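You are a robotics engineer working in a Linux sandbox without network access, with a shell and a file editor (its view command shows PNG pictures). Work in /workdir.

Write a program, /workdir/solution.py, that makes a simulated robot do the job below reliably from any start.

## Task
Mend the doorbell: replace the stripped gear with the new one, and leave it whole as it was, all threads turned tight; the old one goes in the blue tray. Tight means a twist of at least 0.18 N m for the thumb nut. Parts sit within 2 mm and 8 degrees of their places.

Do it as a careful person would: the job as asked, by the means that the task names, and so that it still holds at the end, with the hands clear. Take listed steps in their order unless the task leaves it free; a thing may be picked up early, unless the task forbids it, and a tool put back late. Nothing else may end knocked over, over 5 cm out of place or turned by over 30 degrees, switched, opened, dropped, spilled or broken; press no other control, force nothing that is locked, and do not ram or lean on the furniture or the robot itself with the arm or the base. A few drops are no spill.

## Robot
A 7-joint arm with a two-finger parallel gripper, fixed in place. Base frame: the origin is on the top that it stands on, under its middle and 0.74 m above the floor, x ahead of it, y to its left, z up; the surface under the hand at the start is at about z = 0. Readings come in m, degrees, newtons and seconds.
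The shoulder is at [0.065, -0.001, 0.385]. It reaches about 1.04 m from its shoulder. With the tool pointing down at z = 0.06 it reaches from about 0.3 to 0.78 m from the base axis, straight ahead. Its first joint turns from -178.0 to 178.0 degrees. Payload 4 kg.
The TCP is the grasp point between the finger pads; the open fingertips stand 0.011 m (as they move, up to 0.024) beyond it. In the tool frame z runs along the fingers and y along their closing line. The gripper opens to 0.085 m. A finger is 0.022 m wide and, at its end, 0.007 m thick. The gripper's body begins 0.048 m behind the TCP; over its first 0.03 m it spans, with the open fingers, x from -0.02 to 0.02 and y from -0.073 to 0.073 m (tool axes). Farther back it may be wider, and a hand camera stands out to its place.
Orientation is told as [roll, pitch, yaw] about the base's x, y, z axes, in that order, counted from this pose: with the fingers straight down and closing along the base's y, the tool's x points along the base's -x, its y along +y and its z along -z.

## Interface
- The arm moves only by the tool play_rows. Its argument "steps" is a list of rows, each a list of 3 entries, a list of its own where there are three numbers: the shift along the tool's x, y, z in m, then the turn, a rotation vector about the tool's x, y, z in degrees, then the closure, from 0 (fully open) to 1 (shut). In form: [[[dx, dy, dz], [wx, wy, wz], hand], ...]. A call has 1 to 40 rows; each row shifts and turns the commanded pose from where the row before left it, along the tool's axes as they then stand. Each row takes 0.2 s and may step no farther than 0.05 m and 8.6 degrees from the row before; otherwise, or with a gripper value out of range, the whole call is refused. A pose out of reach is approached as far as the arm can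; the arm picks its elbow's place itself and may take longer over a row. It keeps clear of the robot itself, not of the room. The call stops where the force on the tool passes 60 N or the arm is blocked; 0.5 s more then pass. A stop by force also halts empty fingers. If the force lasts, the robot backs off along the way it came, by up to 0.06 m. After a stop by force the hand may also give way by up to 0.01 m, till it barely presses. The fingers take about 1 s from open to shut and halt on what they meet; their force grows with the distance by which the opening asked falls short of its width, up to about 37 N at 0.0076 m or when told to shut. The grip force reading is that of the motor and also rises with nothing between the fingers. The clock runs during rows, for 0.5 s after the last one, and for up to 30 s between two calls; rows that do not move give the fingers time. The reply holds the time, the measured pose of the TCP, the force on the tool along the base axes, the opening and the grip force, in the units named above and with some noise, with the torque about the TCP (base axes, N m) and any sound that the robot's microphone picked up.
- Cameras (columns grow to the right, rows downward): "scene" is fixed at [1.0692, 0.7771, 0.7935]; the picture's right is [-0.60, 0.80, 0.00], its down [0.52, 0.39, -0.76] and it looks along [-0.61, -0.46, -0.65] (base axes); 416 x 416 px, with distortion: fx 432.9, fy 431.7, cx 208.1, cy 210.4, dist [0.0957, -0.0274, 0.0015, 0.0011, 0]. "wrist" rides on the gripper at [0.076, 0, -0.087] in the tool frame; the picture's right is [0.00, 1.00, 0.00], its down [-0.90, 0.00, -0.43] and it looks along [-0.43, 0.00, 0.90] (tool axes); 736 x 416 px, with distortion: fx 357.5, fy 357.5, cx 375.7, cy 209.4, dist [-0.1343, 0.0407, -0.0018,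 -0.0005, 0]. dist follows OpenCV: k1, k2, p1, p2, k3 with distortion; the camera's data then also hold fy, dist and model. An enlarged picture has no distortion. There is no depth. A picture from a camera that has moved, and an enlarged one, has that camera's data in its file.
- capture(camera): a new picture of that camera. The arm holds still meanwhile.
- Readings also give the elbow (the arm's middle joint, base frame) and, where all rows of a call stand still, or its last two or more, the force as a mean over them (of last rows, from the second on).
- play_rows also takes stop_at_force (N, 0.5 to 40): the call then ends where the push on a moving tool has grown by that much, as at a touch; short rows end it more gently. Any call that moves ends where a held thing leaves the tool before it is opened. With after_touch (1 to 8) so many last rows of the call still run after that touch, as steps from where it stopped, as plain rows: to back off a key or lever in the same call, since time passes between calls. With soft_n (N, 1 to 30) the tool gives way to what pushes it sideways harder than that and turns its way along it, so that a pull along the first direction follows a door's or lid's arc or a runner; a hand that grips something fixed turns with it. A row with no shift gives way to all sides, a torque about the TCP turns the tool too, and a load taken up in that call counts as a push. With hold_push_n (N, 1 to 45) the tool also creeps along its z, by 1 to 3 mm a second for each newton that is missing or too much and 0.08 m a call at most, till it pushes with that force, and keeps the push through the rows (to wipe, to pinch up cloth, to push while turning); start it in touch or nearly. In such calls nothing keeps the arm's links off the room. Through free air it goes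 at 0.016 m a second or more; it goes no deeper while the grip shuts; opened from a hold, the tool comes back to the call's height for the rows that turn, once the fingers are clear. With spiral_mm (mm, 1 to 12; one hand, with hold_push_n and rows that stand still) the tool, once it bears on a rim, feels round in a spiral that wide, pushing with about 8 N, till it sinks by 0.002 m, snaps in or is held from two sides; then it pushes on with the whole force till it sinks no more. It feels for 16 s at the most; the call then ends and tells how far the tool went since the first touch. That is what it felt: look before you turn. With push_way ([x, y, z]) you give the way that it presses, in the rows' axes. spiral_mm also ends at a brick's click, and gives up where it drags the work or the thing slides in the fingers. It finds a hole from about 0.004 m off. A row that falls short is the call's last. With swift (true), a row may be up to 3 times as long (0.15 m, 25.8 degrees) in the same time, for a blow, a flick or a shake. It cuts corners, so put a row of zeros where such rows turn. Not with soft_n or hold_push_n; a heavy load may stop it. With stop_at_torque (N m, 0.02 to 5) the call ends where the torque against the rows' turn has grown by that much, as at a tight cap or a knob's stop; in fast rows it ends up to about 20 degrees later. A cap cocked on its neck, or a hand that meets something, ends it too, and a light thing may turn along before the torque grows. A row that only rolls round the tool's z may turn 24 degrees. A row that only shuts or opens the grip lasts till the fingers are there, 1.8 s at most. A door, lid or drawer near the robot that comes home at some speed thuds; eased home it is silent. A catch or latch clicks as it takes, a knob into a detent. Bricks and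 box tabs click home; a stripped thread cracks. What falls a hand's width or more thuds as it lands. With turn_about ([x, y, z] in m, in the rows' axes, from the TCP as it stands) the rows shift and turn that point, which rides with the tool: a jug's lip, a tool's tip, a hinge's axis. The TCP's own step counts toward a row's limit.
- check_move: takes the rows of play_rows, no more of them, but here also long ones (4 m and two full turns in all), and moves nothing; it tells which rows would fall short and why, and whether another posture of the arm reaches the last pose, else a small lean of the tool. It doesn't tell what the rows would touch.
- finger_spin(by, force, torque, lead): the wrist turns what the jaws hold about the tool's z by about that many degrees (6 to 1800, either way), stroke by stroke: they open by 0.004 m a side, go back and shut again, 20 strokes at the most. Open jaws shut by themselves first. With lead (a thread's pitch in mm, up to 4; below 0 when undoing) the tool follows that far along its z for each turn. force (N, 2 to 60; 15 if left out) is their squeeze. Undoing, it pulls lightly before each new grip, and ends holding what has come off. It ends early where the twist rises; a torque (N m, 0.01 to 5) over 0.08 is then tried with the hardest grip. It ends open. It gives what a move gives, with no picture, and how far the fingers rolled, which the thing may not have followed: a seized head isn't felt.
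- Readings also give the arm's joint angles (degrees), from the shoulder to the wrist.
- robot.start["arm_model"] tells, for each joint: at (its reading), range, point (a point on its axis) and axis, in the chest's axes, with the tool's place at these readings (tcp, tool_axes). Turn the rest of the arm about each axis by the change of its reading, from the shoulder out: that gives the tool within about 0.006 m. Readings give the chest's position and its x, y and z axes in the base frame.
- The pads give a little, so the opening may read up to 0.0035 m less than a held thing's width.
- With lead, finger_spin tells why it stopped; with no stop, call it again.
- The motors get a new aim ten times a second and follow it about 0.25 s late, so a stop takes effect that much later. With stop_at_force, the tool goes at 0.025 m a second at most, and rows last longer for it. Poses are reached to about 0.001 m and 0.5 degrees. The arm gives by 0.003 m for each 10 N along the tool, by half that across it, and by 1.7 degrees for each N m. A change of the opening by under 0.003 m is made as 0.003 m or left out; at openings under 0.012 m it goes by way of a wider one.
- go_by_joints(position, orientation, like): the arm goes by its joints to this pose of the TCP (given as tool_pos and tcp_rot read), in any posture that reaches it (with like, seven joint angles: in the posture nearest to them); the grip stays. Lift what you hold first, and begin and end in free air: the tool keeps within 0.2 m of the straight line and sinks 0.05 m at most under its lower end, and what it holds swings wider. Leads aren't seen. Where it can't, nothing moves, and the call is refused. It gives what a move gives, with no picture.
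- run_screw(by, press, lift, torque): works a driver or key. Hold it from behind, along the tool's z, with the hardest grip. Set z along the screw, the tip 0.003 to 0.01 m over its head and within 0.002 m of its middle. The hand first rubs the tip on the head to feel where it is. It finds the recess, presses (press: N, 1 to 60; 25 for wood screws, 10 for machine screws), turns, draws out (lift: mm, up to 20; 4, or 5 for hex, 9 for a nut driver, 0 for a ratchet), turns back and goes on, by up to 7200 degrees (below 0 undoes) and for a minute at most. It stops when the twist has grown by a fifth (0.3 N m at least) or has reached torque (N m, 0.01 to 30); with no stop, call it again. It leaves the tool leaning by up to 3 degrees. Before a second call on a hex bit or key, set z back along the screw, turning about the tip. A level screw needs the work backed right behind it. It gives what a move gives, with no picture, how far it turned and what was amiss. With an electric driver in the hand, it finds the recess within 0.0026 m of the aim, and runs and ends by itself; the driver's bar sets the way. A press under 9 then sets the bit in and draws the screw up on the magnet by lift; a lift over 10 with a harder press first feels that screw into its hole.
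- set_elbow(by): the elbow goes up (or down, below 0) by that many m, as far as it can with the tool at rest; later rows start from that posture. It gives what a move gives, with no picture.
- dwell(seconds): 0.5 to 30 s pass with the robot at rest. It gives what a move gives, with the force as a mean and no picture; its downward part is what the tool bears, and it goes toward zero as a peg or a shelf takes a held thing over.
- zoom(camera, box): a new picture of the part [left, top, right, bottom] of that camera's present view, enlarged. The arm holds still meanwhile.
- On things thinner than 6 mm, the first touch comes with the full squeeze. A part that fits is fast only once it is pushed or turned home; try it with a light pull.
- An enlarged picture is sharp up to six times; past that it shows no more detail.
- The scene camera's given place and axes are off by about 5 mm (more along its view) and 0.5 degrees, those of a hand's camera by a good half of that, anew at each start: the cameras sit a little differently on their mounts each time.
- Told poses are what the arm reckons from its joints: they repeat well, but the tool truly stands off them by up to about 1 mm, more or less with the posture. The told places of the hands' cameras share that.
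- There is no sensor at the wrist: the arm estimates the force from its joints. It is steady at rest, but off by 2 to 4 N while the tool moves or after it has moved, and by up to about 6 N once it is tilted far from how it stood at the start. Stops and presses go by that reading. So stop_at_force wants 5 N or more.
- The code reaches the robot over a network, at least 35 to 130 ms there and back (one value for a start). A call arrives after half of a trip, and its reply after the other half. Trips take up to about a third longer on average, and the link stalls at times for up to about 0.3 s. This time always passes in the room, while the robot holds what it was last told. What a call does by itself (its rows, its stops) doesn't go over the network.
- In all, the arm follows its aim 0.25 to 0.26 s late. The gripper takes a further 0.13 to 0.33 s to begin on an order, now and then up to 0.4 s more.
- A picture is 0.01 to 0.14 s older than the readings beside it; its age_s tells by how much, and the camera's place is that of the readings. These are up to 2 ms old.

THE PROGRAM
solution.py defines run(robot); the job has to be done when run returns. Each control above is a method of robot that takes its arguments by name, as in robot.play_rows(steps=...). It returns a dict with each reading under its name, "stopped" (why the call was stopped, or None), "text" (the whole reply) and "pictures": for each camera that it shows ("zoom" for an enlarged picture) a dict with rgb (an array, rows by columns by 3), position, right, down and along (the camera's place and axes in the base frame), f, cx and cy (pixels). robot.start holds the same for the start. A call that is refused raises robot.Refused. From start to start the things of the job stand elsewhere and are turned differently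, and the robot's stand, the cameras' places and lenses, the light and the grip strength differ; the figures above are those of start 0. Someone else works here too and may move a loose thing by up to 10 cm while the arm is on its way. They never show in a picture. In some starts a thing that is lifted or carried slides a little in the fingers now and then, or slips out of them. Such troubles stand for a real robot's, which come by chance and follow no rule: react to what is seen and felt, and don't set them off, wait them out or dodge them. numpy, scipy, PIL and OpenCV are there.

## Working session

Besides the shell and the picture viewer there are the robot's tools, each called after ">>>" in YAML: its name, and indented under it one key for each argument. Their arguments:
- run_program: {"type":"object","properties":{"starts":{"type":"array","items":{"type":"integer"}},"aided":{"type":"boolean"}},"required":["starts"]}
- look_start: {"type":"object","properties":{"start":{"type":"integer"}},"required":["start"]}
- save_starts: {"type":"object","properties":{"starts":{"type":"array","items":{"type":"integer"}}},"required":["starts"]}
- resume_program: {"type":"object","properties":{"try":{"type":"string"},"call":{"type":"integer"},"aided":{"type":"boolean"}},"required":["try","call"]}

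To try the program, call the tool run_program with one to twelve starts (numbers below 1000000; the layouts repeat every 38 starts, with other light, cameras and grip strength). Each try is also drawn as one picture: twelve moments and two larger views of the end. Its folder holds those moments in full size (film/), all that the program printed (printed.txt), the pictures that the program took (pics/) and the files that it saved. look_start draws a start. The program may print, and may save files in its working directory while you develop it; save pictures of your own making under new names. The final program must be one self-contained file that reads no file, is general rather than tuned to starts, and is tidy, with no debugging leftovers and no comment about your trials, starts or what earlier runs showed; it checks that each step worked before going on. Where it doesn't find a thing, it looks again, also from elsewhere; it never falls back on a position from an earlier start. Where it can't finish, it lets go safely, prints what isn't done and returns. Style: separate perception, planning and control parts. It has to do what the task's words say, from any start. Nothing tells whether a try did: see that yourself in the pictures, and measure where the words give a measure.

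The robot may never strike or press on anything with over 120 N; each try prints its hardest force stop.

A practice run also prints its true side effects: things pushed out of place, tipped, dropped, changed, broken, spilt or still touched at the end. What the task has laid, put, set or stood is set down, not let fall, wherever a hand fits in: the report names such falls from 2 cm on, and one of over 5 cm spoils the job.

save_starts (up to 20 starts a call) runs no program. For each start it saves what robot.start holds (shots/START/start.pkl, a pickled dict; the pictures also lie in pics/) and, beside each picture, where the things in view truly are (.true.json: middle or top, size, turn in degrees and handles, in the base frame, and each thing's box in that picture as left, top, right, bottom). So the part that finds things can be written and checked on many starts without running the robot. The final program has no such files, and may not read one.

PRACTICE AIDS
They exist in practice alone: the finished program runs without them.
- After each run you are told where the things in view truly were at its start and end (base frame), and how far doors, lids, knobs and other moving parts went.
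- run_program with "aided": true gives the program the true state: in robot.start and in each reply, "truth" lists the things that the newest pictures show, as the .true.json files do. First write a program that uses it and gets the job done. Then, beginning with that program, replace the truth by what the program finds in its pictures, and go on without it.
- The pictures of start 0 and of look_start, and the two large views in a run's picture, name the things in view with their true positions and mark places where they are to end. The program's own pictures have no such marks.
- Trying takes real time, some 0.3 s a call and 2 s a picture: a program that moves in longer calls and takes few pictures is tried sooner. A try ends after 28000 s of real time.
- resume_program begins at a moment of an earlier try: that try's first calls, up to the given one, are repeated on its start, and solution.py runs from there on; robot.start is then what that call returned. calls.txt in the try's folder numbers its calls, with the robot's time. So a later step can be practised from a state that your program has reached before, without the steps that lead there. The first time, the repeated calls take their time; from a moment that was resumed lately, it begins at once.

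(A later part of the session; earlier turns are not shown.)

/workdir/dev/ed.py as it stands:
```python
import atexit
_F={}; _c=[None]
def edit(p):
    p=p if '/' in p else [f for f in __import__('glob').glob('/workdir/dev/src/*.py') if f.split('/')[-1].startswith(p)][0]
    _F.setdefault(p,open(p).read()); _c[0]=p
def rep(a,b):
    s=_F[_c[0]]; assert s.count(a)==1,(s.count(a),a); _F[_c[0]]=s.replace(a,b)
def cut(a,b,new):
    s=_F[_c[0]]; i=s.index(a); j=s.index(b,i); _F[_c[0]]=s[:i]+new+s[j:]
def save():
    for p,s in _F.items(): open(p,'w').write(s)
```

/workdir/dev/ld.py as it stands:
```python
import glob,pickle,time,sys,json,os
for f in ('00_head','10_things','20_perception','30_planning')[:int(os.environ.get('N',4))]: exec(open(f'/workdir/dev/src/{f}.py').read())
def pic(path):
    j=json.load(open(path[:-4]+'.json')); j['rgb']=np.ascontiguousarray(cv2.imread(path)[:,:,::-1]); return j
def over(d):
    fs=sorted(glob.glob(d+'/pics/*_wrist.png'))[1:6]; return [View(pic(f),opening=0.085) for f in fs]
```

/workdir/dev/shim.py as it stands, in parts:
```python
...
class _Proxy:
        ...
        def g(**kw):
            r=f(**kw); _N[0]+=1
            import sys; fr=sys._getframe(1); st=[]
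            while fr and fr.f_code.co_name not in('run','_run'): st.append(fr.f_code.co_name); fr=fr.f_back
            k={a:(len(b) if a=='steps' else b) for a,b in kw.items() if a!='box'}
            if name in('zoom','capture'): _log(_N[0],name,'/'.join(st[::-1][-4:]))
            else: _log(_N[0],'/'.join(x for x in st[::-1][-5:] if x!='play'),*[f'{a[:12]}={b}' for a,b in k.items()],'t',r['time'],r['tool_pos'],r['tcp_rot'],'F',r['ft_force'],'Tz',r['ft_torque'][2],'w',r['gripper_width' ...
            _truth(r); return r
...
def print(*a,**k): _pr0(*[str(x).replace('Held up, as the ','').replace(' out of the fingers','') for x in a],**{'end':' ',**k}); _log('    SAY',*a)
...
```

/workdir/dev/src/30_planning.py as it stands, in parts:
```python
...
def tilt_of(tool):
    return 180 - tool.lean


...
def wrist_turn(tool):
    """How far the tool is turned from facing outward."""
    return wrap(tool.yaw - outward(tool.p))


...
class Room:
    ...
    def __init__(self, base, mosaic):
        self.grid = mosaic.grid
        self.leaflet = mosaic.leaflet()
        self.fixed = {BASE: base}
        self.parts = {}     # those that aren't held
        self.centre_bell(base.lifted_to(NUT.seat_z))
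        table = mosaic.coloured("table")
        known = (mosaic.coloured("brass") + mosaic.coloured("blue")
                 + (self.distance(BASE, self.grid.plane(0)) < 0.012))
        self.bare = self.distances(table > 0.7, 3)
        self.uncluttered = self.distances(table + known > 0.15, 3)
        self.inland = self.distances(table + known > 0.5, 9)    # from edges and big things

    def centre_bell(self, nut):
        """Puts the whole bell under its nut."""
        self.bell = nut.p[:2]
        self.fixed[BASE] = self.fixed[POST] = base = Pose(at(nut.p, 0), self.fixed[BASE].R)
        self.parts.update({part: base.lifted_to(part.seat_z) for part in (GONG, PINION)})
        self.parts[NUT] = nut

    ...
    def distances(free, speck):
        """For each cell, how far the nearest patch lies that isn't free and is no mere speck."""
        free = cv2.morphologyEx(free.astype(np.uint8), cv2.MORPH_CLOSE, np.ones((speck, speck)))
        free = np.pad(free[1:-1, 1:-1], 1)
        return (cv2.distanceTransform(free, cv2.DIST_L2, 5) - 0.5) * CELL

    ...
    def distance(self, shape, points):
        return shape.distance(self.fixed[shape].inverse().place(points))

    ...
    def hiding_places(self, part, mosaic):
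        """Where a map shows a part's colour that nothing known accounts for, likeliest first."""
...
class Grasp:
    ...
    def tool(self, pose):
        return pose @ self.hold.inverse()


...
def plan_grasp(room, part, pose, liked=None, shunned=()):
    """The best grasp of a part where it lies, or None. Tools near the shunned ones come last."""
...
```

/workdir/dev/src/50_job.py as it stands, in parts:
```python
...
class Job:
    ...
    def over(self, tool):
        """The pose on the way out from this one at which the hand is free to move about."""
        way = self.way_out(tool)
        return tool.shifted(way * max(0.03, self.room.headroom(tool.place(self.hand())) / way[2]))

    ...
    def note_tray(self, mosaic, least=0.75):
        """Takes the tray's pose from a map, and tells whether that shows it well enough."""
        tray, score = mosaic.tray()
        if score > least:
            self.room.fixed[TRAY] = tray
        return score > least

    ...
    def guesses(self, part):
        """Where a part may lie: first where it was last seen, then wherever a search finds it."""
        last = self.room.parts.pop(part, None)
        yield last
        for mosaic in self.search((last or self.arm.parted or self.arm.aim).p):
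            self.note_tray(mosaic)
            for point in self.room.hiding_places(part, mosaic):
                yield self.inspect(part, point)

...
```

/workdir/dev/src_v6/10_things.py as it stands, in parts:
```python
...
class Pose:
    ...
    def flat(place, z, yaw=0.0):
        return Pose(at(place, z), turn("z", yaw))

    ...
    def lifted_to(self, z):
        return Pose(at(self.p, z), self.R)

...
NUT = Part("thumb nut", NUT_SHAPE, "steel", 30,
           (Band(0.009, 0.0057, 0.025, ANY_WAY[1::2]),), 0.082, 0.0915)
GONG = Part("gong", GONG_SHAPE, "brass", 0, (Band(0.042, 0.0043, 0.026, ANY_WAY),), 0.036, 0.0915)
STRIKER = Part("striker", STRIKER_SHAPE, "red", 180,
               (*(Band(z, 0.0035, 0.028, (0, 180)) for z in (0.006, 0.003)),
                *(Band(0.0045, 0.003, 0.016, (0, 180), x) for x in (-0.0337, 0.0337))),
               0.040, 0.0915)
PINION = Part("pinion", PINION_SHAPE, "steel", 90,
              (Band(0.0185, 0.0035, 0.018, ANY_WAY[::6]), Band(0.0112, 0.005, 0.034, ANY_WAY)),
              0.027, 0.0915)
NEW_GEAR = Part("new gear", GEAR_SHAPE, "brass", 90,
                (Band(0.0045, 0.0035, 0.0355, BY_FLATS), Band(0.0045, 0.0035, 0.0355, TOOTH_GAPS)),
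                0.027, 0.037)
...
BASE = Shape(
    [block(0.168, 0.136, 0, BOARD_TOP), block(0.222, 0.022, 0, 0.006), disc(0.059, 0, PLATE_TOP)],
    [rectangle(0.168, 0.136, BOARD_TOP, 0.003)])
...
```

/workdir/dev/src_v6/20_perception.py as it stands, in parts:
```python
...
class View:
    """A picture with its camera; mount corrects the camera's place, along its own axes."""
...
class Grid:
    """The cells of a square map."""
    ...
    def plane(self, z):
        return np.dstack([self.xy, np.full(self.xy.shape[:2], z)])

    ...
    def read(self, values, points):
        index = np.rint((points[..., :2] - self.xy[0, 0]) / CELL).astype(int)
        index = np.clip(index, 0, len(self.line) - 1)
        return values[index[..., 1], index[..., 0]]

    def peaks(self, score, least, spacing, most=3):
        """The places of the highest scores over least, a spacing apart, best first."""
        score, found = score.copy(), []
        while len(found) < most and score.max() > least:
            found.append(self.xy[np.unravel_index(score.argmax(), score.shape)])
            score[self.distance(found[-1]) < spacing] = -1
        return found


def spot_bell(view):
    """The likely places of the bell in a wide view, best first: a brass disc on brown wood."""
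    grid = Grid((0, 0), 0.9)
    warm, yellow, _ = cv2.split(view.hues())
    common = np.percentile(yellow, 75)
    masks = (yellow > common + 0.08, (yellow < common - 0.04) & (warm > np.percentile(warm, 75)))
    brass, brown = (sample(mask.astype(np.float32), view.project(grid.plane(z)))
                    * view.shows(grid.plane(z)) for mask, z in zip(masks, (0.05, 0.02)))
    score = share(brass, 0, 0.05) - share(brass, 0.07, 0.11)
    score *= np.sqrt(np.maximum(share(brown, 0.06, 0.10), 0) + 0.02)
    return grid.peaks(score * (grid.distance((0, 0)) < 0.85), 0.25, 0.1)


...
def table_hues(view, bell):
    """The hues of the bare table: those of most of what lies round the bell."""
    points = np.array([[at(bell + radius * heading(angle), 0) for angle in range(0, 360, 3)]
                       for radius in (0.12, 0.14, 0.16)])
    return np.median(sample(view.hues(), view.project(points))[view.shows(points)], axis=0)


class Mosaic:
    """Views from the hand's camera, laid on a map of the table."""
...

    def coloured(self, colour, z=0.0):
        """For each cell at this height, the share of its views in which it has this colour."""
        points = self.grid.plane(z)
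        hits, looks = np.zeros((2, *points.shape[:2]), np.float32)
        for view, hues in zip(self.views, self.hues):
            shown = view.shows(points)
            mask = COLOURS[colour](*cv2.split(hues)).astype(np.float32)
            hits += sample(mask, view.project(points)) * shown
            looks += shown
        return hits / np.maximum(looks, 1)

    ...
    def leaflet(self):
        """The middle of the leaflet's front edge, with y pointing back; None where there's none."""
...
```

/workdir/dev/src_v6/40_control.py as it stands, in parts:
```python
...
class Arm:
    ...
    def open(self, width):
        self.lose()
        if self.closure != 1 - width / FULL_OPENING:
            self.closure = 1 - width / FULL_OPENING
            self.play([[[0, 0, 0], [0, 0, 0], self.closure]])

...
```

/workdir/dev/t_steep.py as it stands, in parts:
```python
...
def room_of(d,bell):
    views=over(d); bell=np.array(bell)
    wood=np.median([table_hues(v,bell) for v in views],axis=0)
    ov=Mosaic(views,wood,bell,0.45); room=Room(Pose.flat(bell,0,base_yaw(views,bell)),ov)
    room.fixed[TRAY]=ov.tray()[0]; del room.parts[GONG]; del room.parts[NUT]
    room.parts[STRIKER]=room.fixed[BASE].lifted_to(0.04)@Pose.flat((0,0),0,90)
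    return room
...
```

View /workdir/runs/049_start227/film.png

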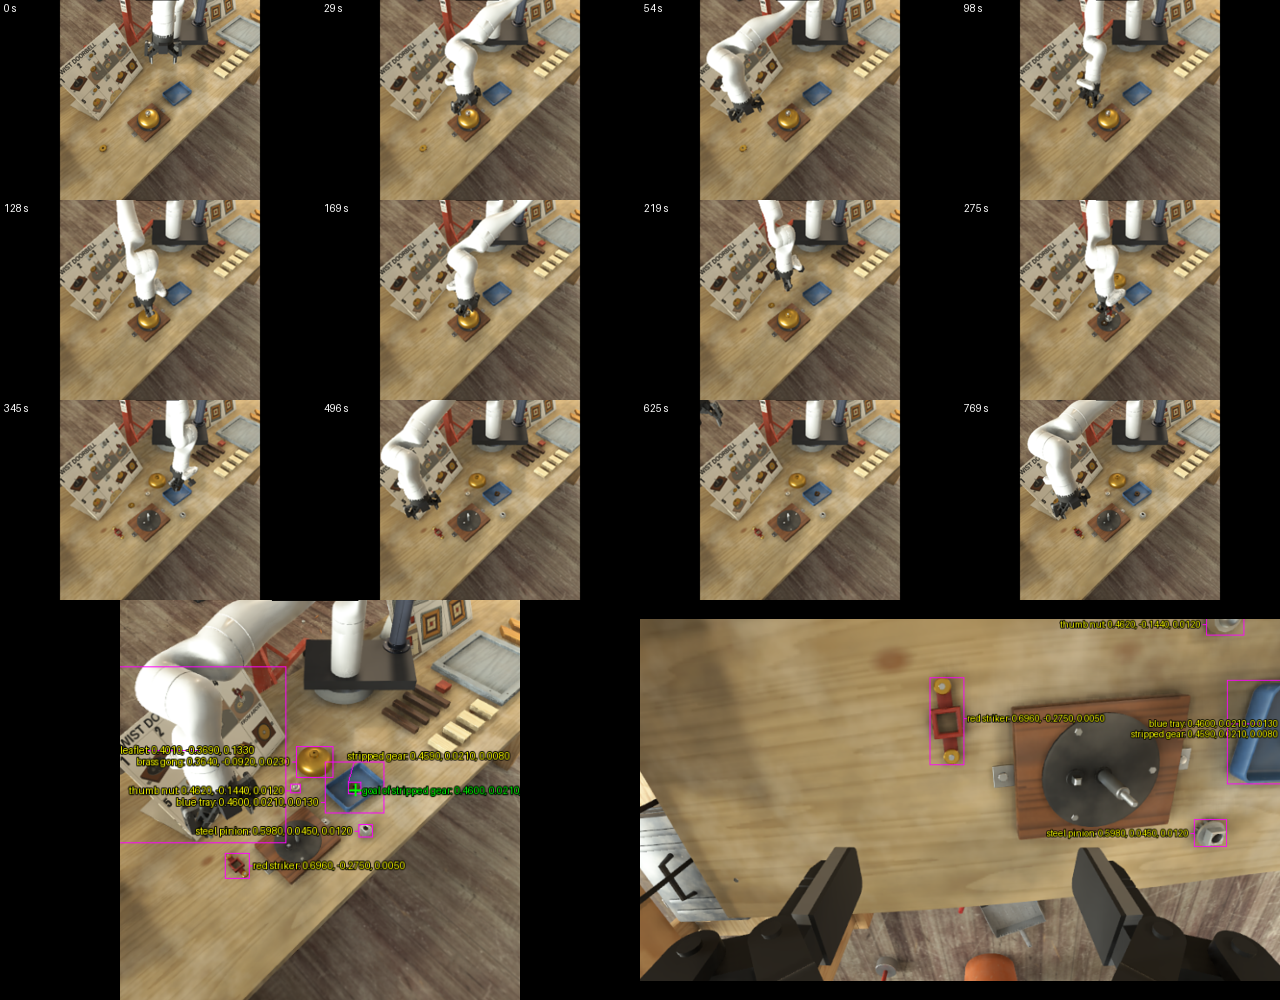

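```bash
cd /workdir; cat > /tmp/e.py <<'EOF'
exec(open('/workdir/dev/ed.py').read())
edit('20')
cut('    def peaks(','def spot_bell','''    def peaks(self, score, least, spacing, most=3):
        """The places of the highest scores over least, a spacing apart, best first."""
        for _ in range(most):
            if score.max() > least:
                place = self.xy[np.unravel_index(score.argmax(), score.shape)]
                score = np.where(self.distance(place) < spacing, -1, score)
                yield place


''')
rep('''    def coloured(self, colour, z=0.0):
        """For each cell at this height, the share of its views in which it has this colour."""
        points = self.grid.plane(z)
''','''    def coloured(self, colour, z=0.0, grid=None):
        """For each cell at this height, the share of its views in which it has this colour."""
        points = (grid or self.grid).plane(z)
''')
save()
edit('30')
cut('        self.grid = mosaic.grid\n','    def centre_bell','''        self.grid = Grid(base.p, 0.75)
        self.leaflet = mosaic.leaflet()
        self.fixed = {BASE: base}
        self.parts = {}     # those that aren't held
        self.centre_bell(base.lifted_to(NUT.seat_z))
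        self.plain = self.distance(BASE, self.grid.plane(0)) < 0.012
        self.uncluttered = None
        self.add_map(mosaic)
        self.bare = self.distances(mosaic.coloured("table", grid=self.grid) > 0.7, 3)
        self.inland = self.distances(self.plain > 0.5, 9)       # from edges and big things

    def add_map(self, mosaic):
        """Whatever any map has shown as table, tray or brass is no clutter."""
        shares = [mosaic.coloured(colour, grid=self.grid) for colour in ("table", "blue", "brass")]
        self.plain = np.maximum(self.plain, sum(shares))
        self.uncluttered = self.distances(self.plain > 0.15, 3)

''')
save()
edit('50')
rep('''            self.note_tray(mosaic)
            for point''','''            self.note_tray(mosaic)
            self.room.add_map(mosaic)
            for point''')
save()
EOF
python /tmp/e.py; cat > /tmp/t.py <<'EOF'
__name__='x'
exec(open('/workdir/dev/t_steep.py').read())
d='runs/049_start227'; t0=time.process_time()
room=room_of(d,(0.636,-0.127)); print('room',time.process_time()-t0)
views=over(d); wood=np.median([table_hues(v,room.bell) for v in views],axis=0)
room.parts={GONG:Pose.flat((0.364,-0.092),0),NUT:Pose.flat((0.462,-0.144),0),STRIKER:Pose.flat((0.696,-0.275),0,-135),PINION:Pose.flat((0.598,0.045),0)}
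fs=sorted(glob.glob(d+'/pics/*_wrist.png')); print([f[-13:-10] for f in fs])
ims=[np.dstack([room.bare>0,room.uncluttered>0,room.uncluttered>0])]
L=fs[-25:]
for k,(c,h) in enumerate([((0.598,-0.187),0.3),((0.636,-0.127),.45),((0.679,0.067),.45),((0.592,-0.323),.45),((0.44,-0.084),.45)]):
    m=Mosaic([View(pic(f),opening=0.085) for f in L[5*k:5*k+5]],wood,c,h); t0=time.process_time(); room.add_map(m)
    print(k,np.round(room.hiding_places(NEW_GEAR,m),3)[:,:2].tolist(),round(time.process_time()-t0,1))
ims.append(np.dstack([room.bare>0,room.uncluttered>0,room.uncluttered>0]))
cv2.imwrite('dev/a.png',np.hstack(ims)[::-1].astype(np.uint8)*255)
P=Pose.flat((0.625,-0.617),0,17); g=plan_grasp(room,NEW_GEAR,P); print(g and (tilt_of(g.tool(P)),wrist_turn(g.tool(P))))
EOF
python /tmp/t.py
```

```text
room 6.2873040190000005
['000', '002', '004', '007', '009', '012', '022', '025', '027', '030', '032', '194', '215', '231', '234', '236', '238', '240', '256', '258', '260', '262', '264', '289', '291', '293', '296', '298', '307', '309', '311', '313', '315', '346', '348', '350', '352', '354']
0 [[0.316, -0.118], [0.337, -0.043]] 0.7
1 [[0.666, -0.304], [0.714, -0.256], [0.303, -0.091]] 0.7
2 [[0.307, -0.11], [0.322, -0.14], [0.715, -0.257]] 0.6
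3 [[0.625, -0.617], [0.778, -0.749], [0.202, -0.578], [0.286, -0.491]] 0.7
4 [[0.602, -0.459], [0.566, -0.504], [0.716, -0.258]] 0.7
None
```

View /workdir/dev/a.png

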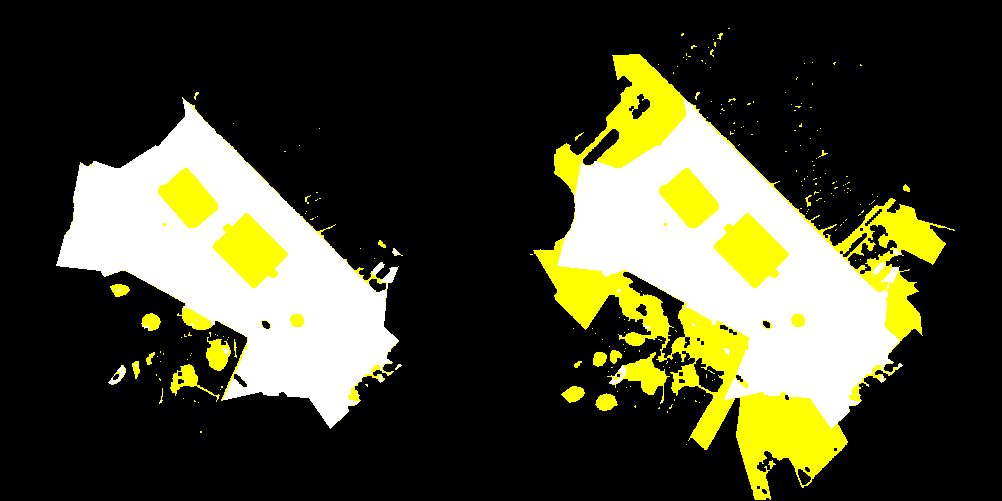

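```bash
cd /workdir && ls dev dev/src && wc -l dev/src/* && cat dev/build.sh && diff -r dev/src_v6 dev/src | head -400
```

```text
dev:
a.png
b.png
build.sh
chk.py
core_test.py
e1.py
ed.py
errs.py
final_a.py
j7.py
ld.py
lib.py
m0.png
m1.png
m2.png
m3.png
mont.py
montage.py
near.sh
picks.py
pk.py
sheet.py
shim.py
src
src_v1
src_v2
src_v3
src_v4
src_v5
src_v6
stress.py
stress2.py
t_cal.py
t_col.py
t_dims.py
t_fit.py
t_ins.py
t_ins2.py
t_ins3.py
t_loc.py
t_mc.py
t_mem.py
t_over.py
t_plan.py
t_prof.py
t_rect.py
t_scene.py
t_steep.py
t_survey.py
t_tmp.py
tl.sh
x.sh
x1.py
x2.py
x3.py
x4.py
x5.py
x6.py
x7.py
x8.py
x9.py

dev/src:
00_head.py
10_things.py
20_perception.py
30_planning.py
40_control.py
50_job.py
   65 dev/src/00_head.py
  270 dev/src/10_things.py
  406 dev/src/20_perception.py
  421 dev/src/30_planning.py
  179 dev/src/40_control.py
  538 dev/src/50_job.py
 1879 total
#!/bin/bash
# build.sh [shim [prob forced seed]]
cd /workdir; cat dev/src/*.py > solution.py; python -m pyflakes solution.py 2>/dev/null
[ "$1" = shim ] && cat dev/shim.py >> solution.py
[ -n "$2" ] && sed "s/PROB/$2/; s/'FORCED'/'$3'/; s/SEED/${4:-0}/" dev/stress.py >> solution.py
python -c "import ast;ast.parse(open('solution.py').read())"; wc -l solution.py
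diff -r dev/src_v6/20_perception.py dev/src/20_perception.py
291,295c291,295
<         score, found = score.copy(), []
<         while len(found) < most and score.max() > least:
<             found.append(self.xy[np.unravel_index(score.argmax(), score.shape)])
<             score[self.distance(found[-1]) < spacing] = -1
<         return found
---
>         for _ in range(most):
>             if score.max() > least:
>                 place = self.xy[np.unravel_index(score.argmax(), score.shape)]
>                 score = np.where(self.distance(place) < spacing, -1, score)
>                 yield place
348c348
<     def coloured(self, colour, z=0.0):
---
>     def coloured(self, colour, z=0.0, grid=None):
350c350
<         points = self.grid.plane(z)
---
>         points = (grid or self.grid).plane(z)
diff -r dev/src_v6/30_planning.py dev/src/30_planning.py
139c139
<         self.grid = mosaic.grid
---
>         self.grid = Grid(base.p, 0.75)
144,149c144,154
<         table = mosaic.coloured("table")
<         known = (mosaic.coloured("brass") + mosaic.coloured("blue")
<                  + (self.distance(BASE, self.grid.plane(0)) < 0.012))
<         self.bare = self.distances(table > 0.7, 3)
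<         self.uncluttered = self.distances(table + known > 0.15, 3)
<         self.inland = self.distances(table + known > 0.5, 9)    # from edges and big things
---
>         self.plain = self.distance(BASE, self.grid.plane(0)) < 0.012
>         self.uncluttered = None
>         self.add_map(mosaic)
>         self.bare = self.distances(mosaic.coloured("table", grid=self.grid) > 0.7, 3)
>         self.inland = self.distances(self.plain > 0.5, 9)       # from edges and big things
> 
>     def add_map(self, mosaic):
>         """Whatever any map has shown as table, tray or brass is no clutter."""
>         shares = [mosaic.coloured(colour, grid=self.grid) for colour in ("table", "blue", "brass")]
>         self.plain = np.maximum(self.plain, sum(shares))
>         self.uncluttered = self.distances(self.plain > 0.15, 3)
375c380,399
< def plan_route(room, start, goal, hand):
---
> def along(route):
>     return [route[0]] + [pose for leg in zip(route, route[1:]) for pose in path(*leg, 0.02, 15)]
> 
> 
> def clearing(room, corners, hand, loaded):
>     """Routes by way of the corners that lift the hand's points over the low things, best first.
> 
>     A load is carried no higher than is needed at each place, so that it can't fall far.
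>     """
>     track = along([pose.lifted_to(0) for pose in corners])
>     heights = [room.headroom(pose.place(hand)) for pose in track]
>     if loaded:
>         low = [pose.lifted_to(z) for pose, z in zip(track, heights)]
>         for end in (0, -1):
>             low[end] = corners[end].lifted_to(max(heights[end], corners[end].p[2]))
>         yield low
>     yield [pose.lifted_to(max(*heights, pose.p[2])) for pose in corners]
> 
> 
> def plan_route(room, start, goal, hand, loaded):
380,382d403
<     def along(route):
<         return [route[0]] + [pose for leg in zip(route, route[1:]) for pose in path(*leg, 0.02, 15)]
< 
391,397c412,416
<         level = [pose.lifted_to(0) for pose in (start, *detour, goal)]
<         z = room.headroom(np.vstack([pose.place(hand) for pose in along(level)]))
<         route = [pose.lifted_to(max(z, pose.p[2])) for pose in (start, *detour, goal)]
<         poses = along(route)
<         needed = min(0.025, 0.8 * leaflet_gap([route[0], route[-1]]))
<         if all(map(in_reach, poses[1:-1])) and leaflet_gap(poses) >= needed:
<             return route + [goal]
---
>         for route in clearing(room, [start, *detour, goal], hand, loaded):
>             poses = along(route)
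>             needed = min(0.025, 0.8 * leaflet_gap([route[0], route[-1]]))
>             if all(map(in_reach, poses[1:-1])) and leaflet_gap(poses) >= needed:
>                 return route + [goal]
diff -r dev/src_v6/50_job.py dev/src/50_job.py
38a39,41
>     def route_to(self, goal):
>         return plan_route(self.room, self.arm.aim, goal, self.hand(), self.arm.held is not None)
> 
44c47
<             self.arm.move(*plan_route(self.room, self.arm.aim, aloft, self.hand()))
---
>             self.arm.move(*self.route_to(aloft))
46c49
<         self.arm.move(*plan_route(self.room, self.arm.aim, goal, self.hand()))
---
>         self.arm.move(*self.route_to(goal))
153a157
>             self.room.add_map(mosaic)
428,429c432
<         """The part comes down beside the post, so that it passes low over the tray."""
<         tray, bell = self.look_at_tray(), self.room.bell
---
>         tray = self.look_at_tray()
431d433
<         self.travel(self.over(tool_pose(bell + 0.11 * unit(tray.p[:2] - bell), 0, across(tray))))
```

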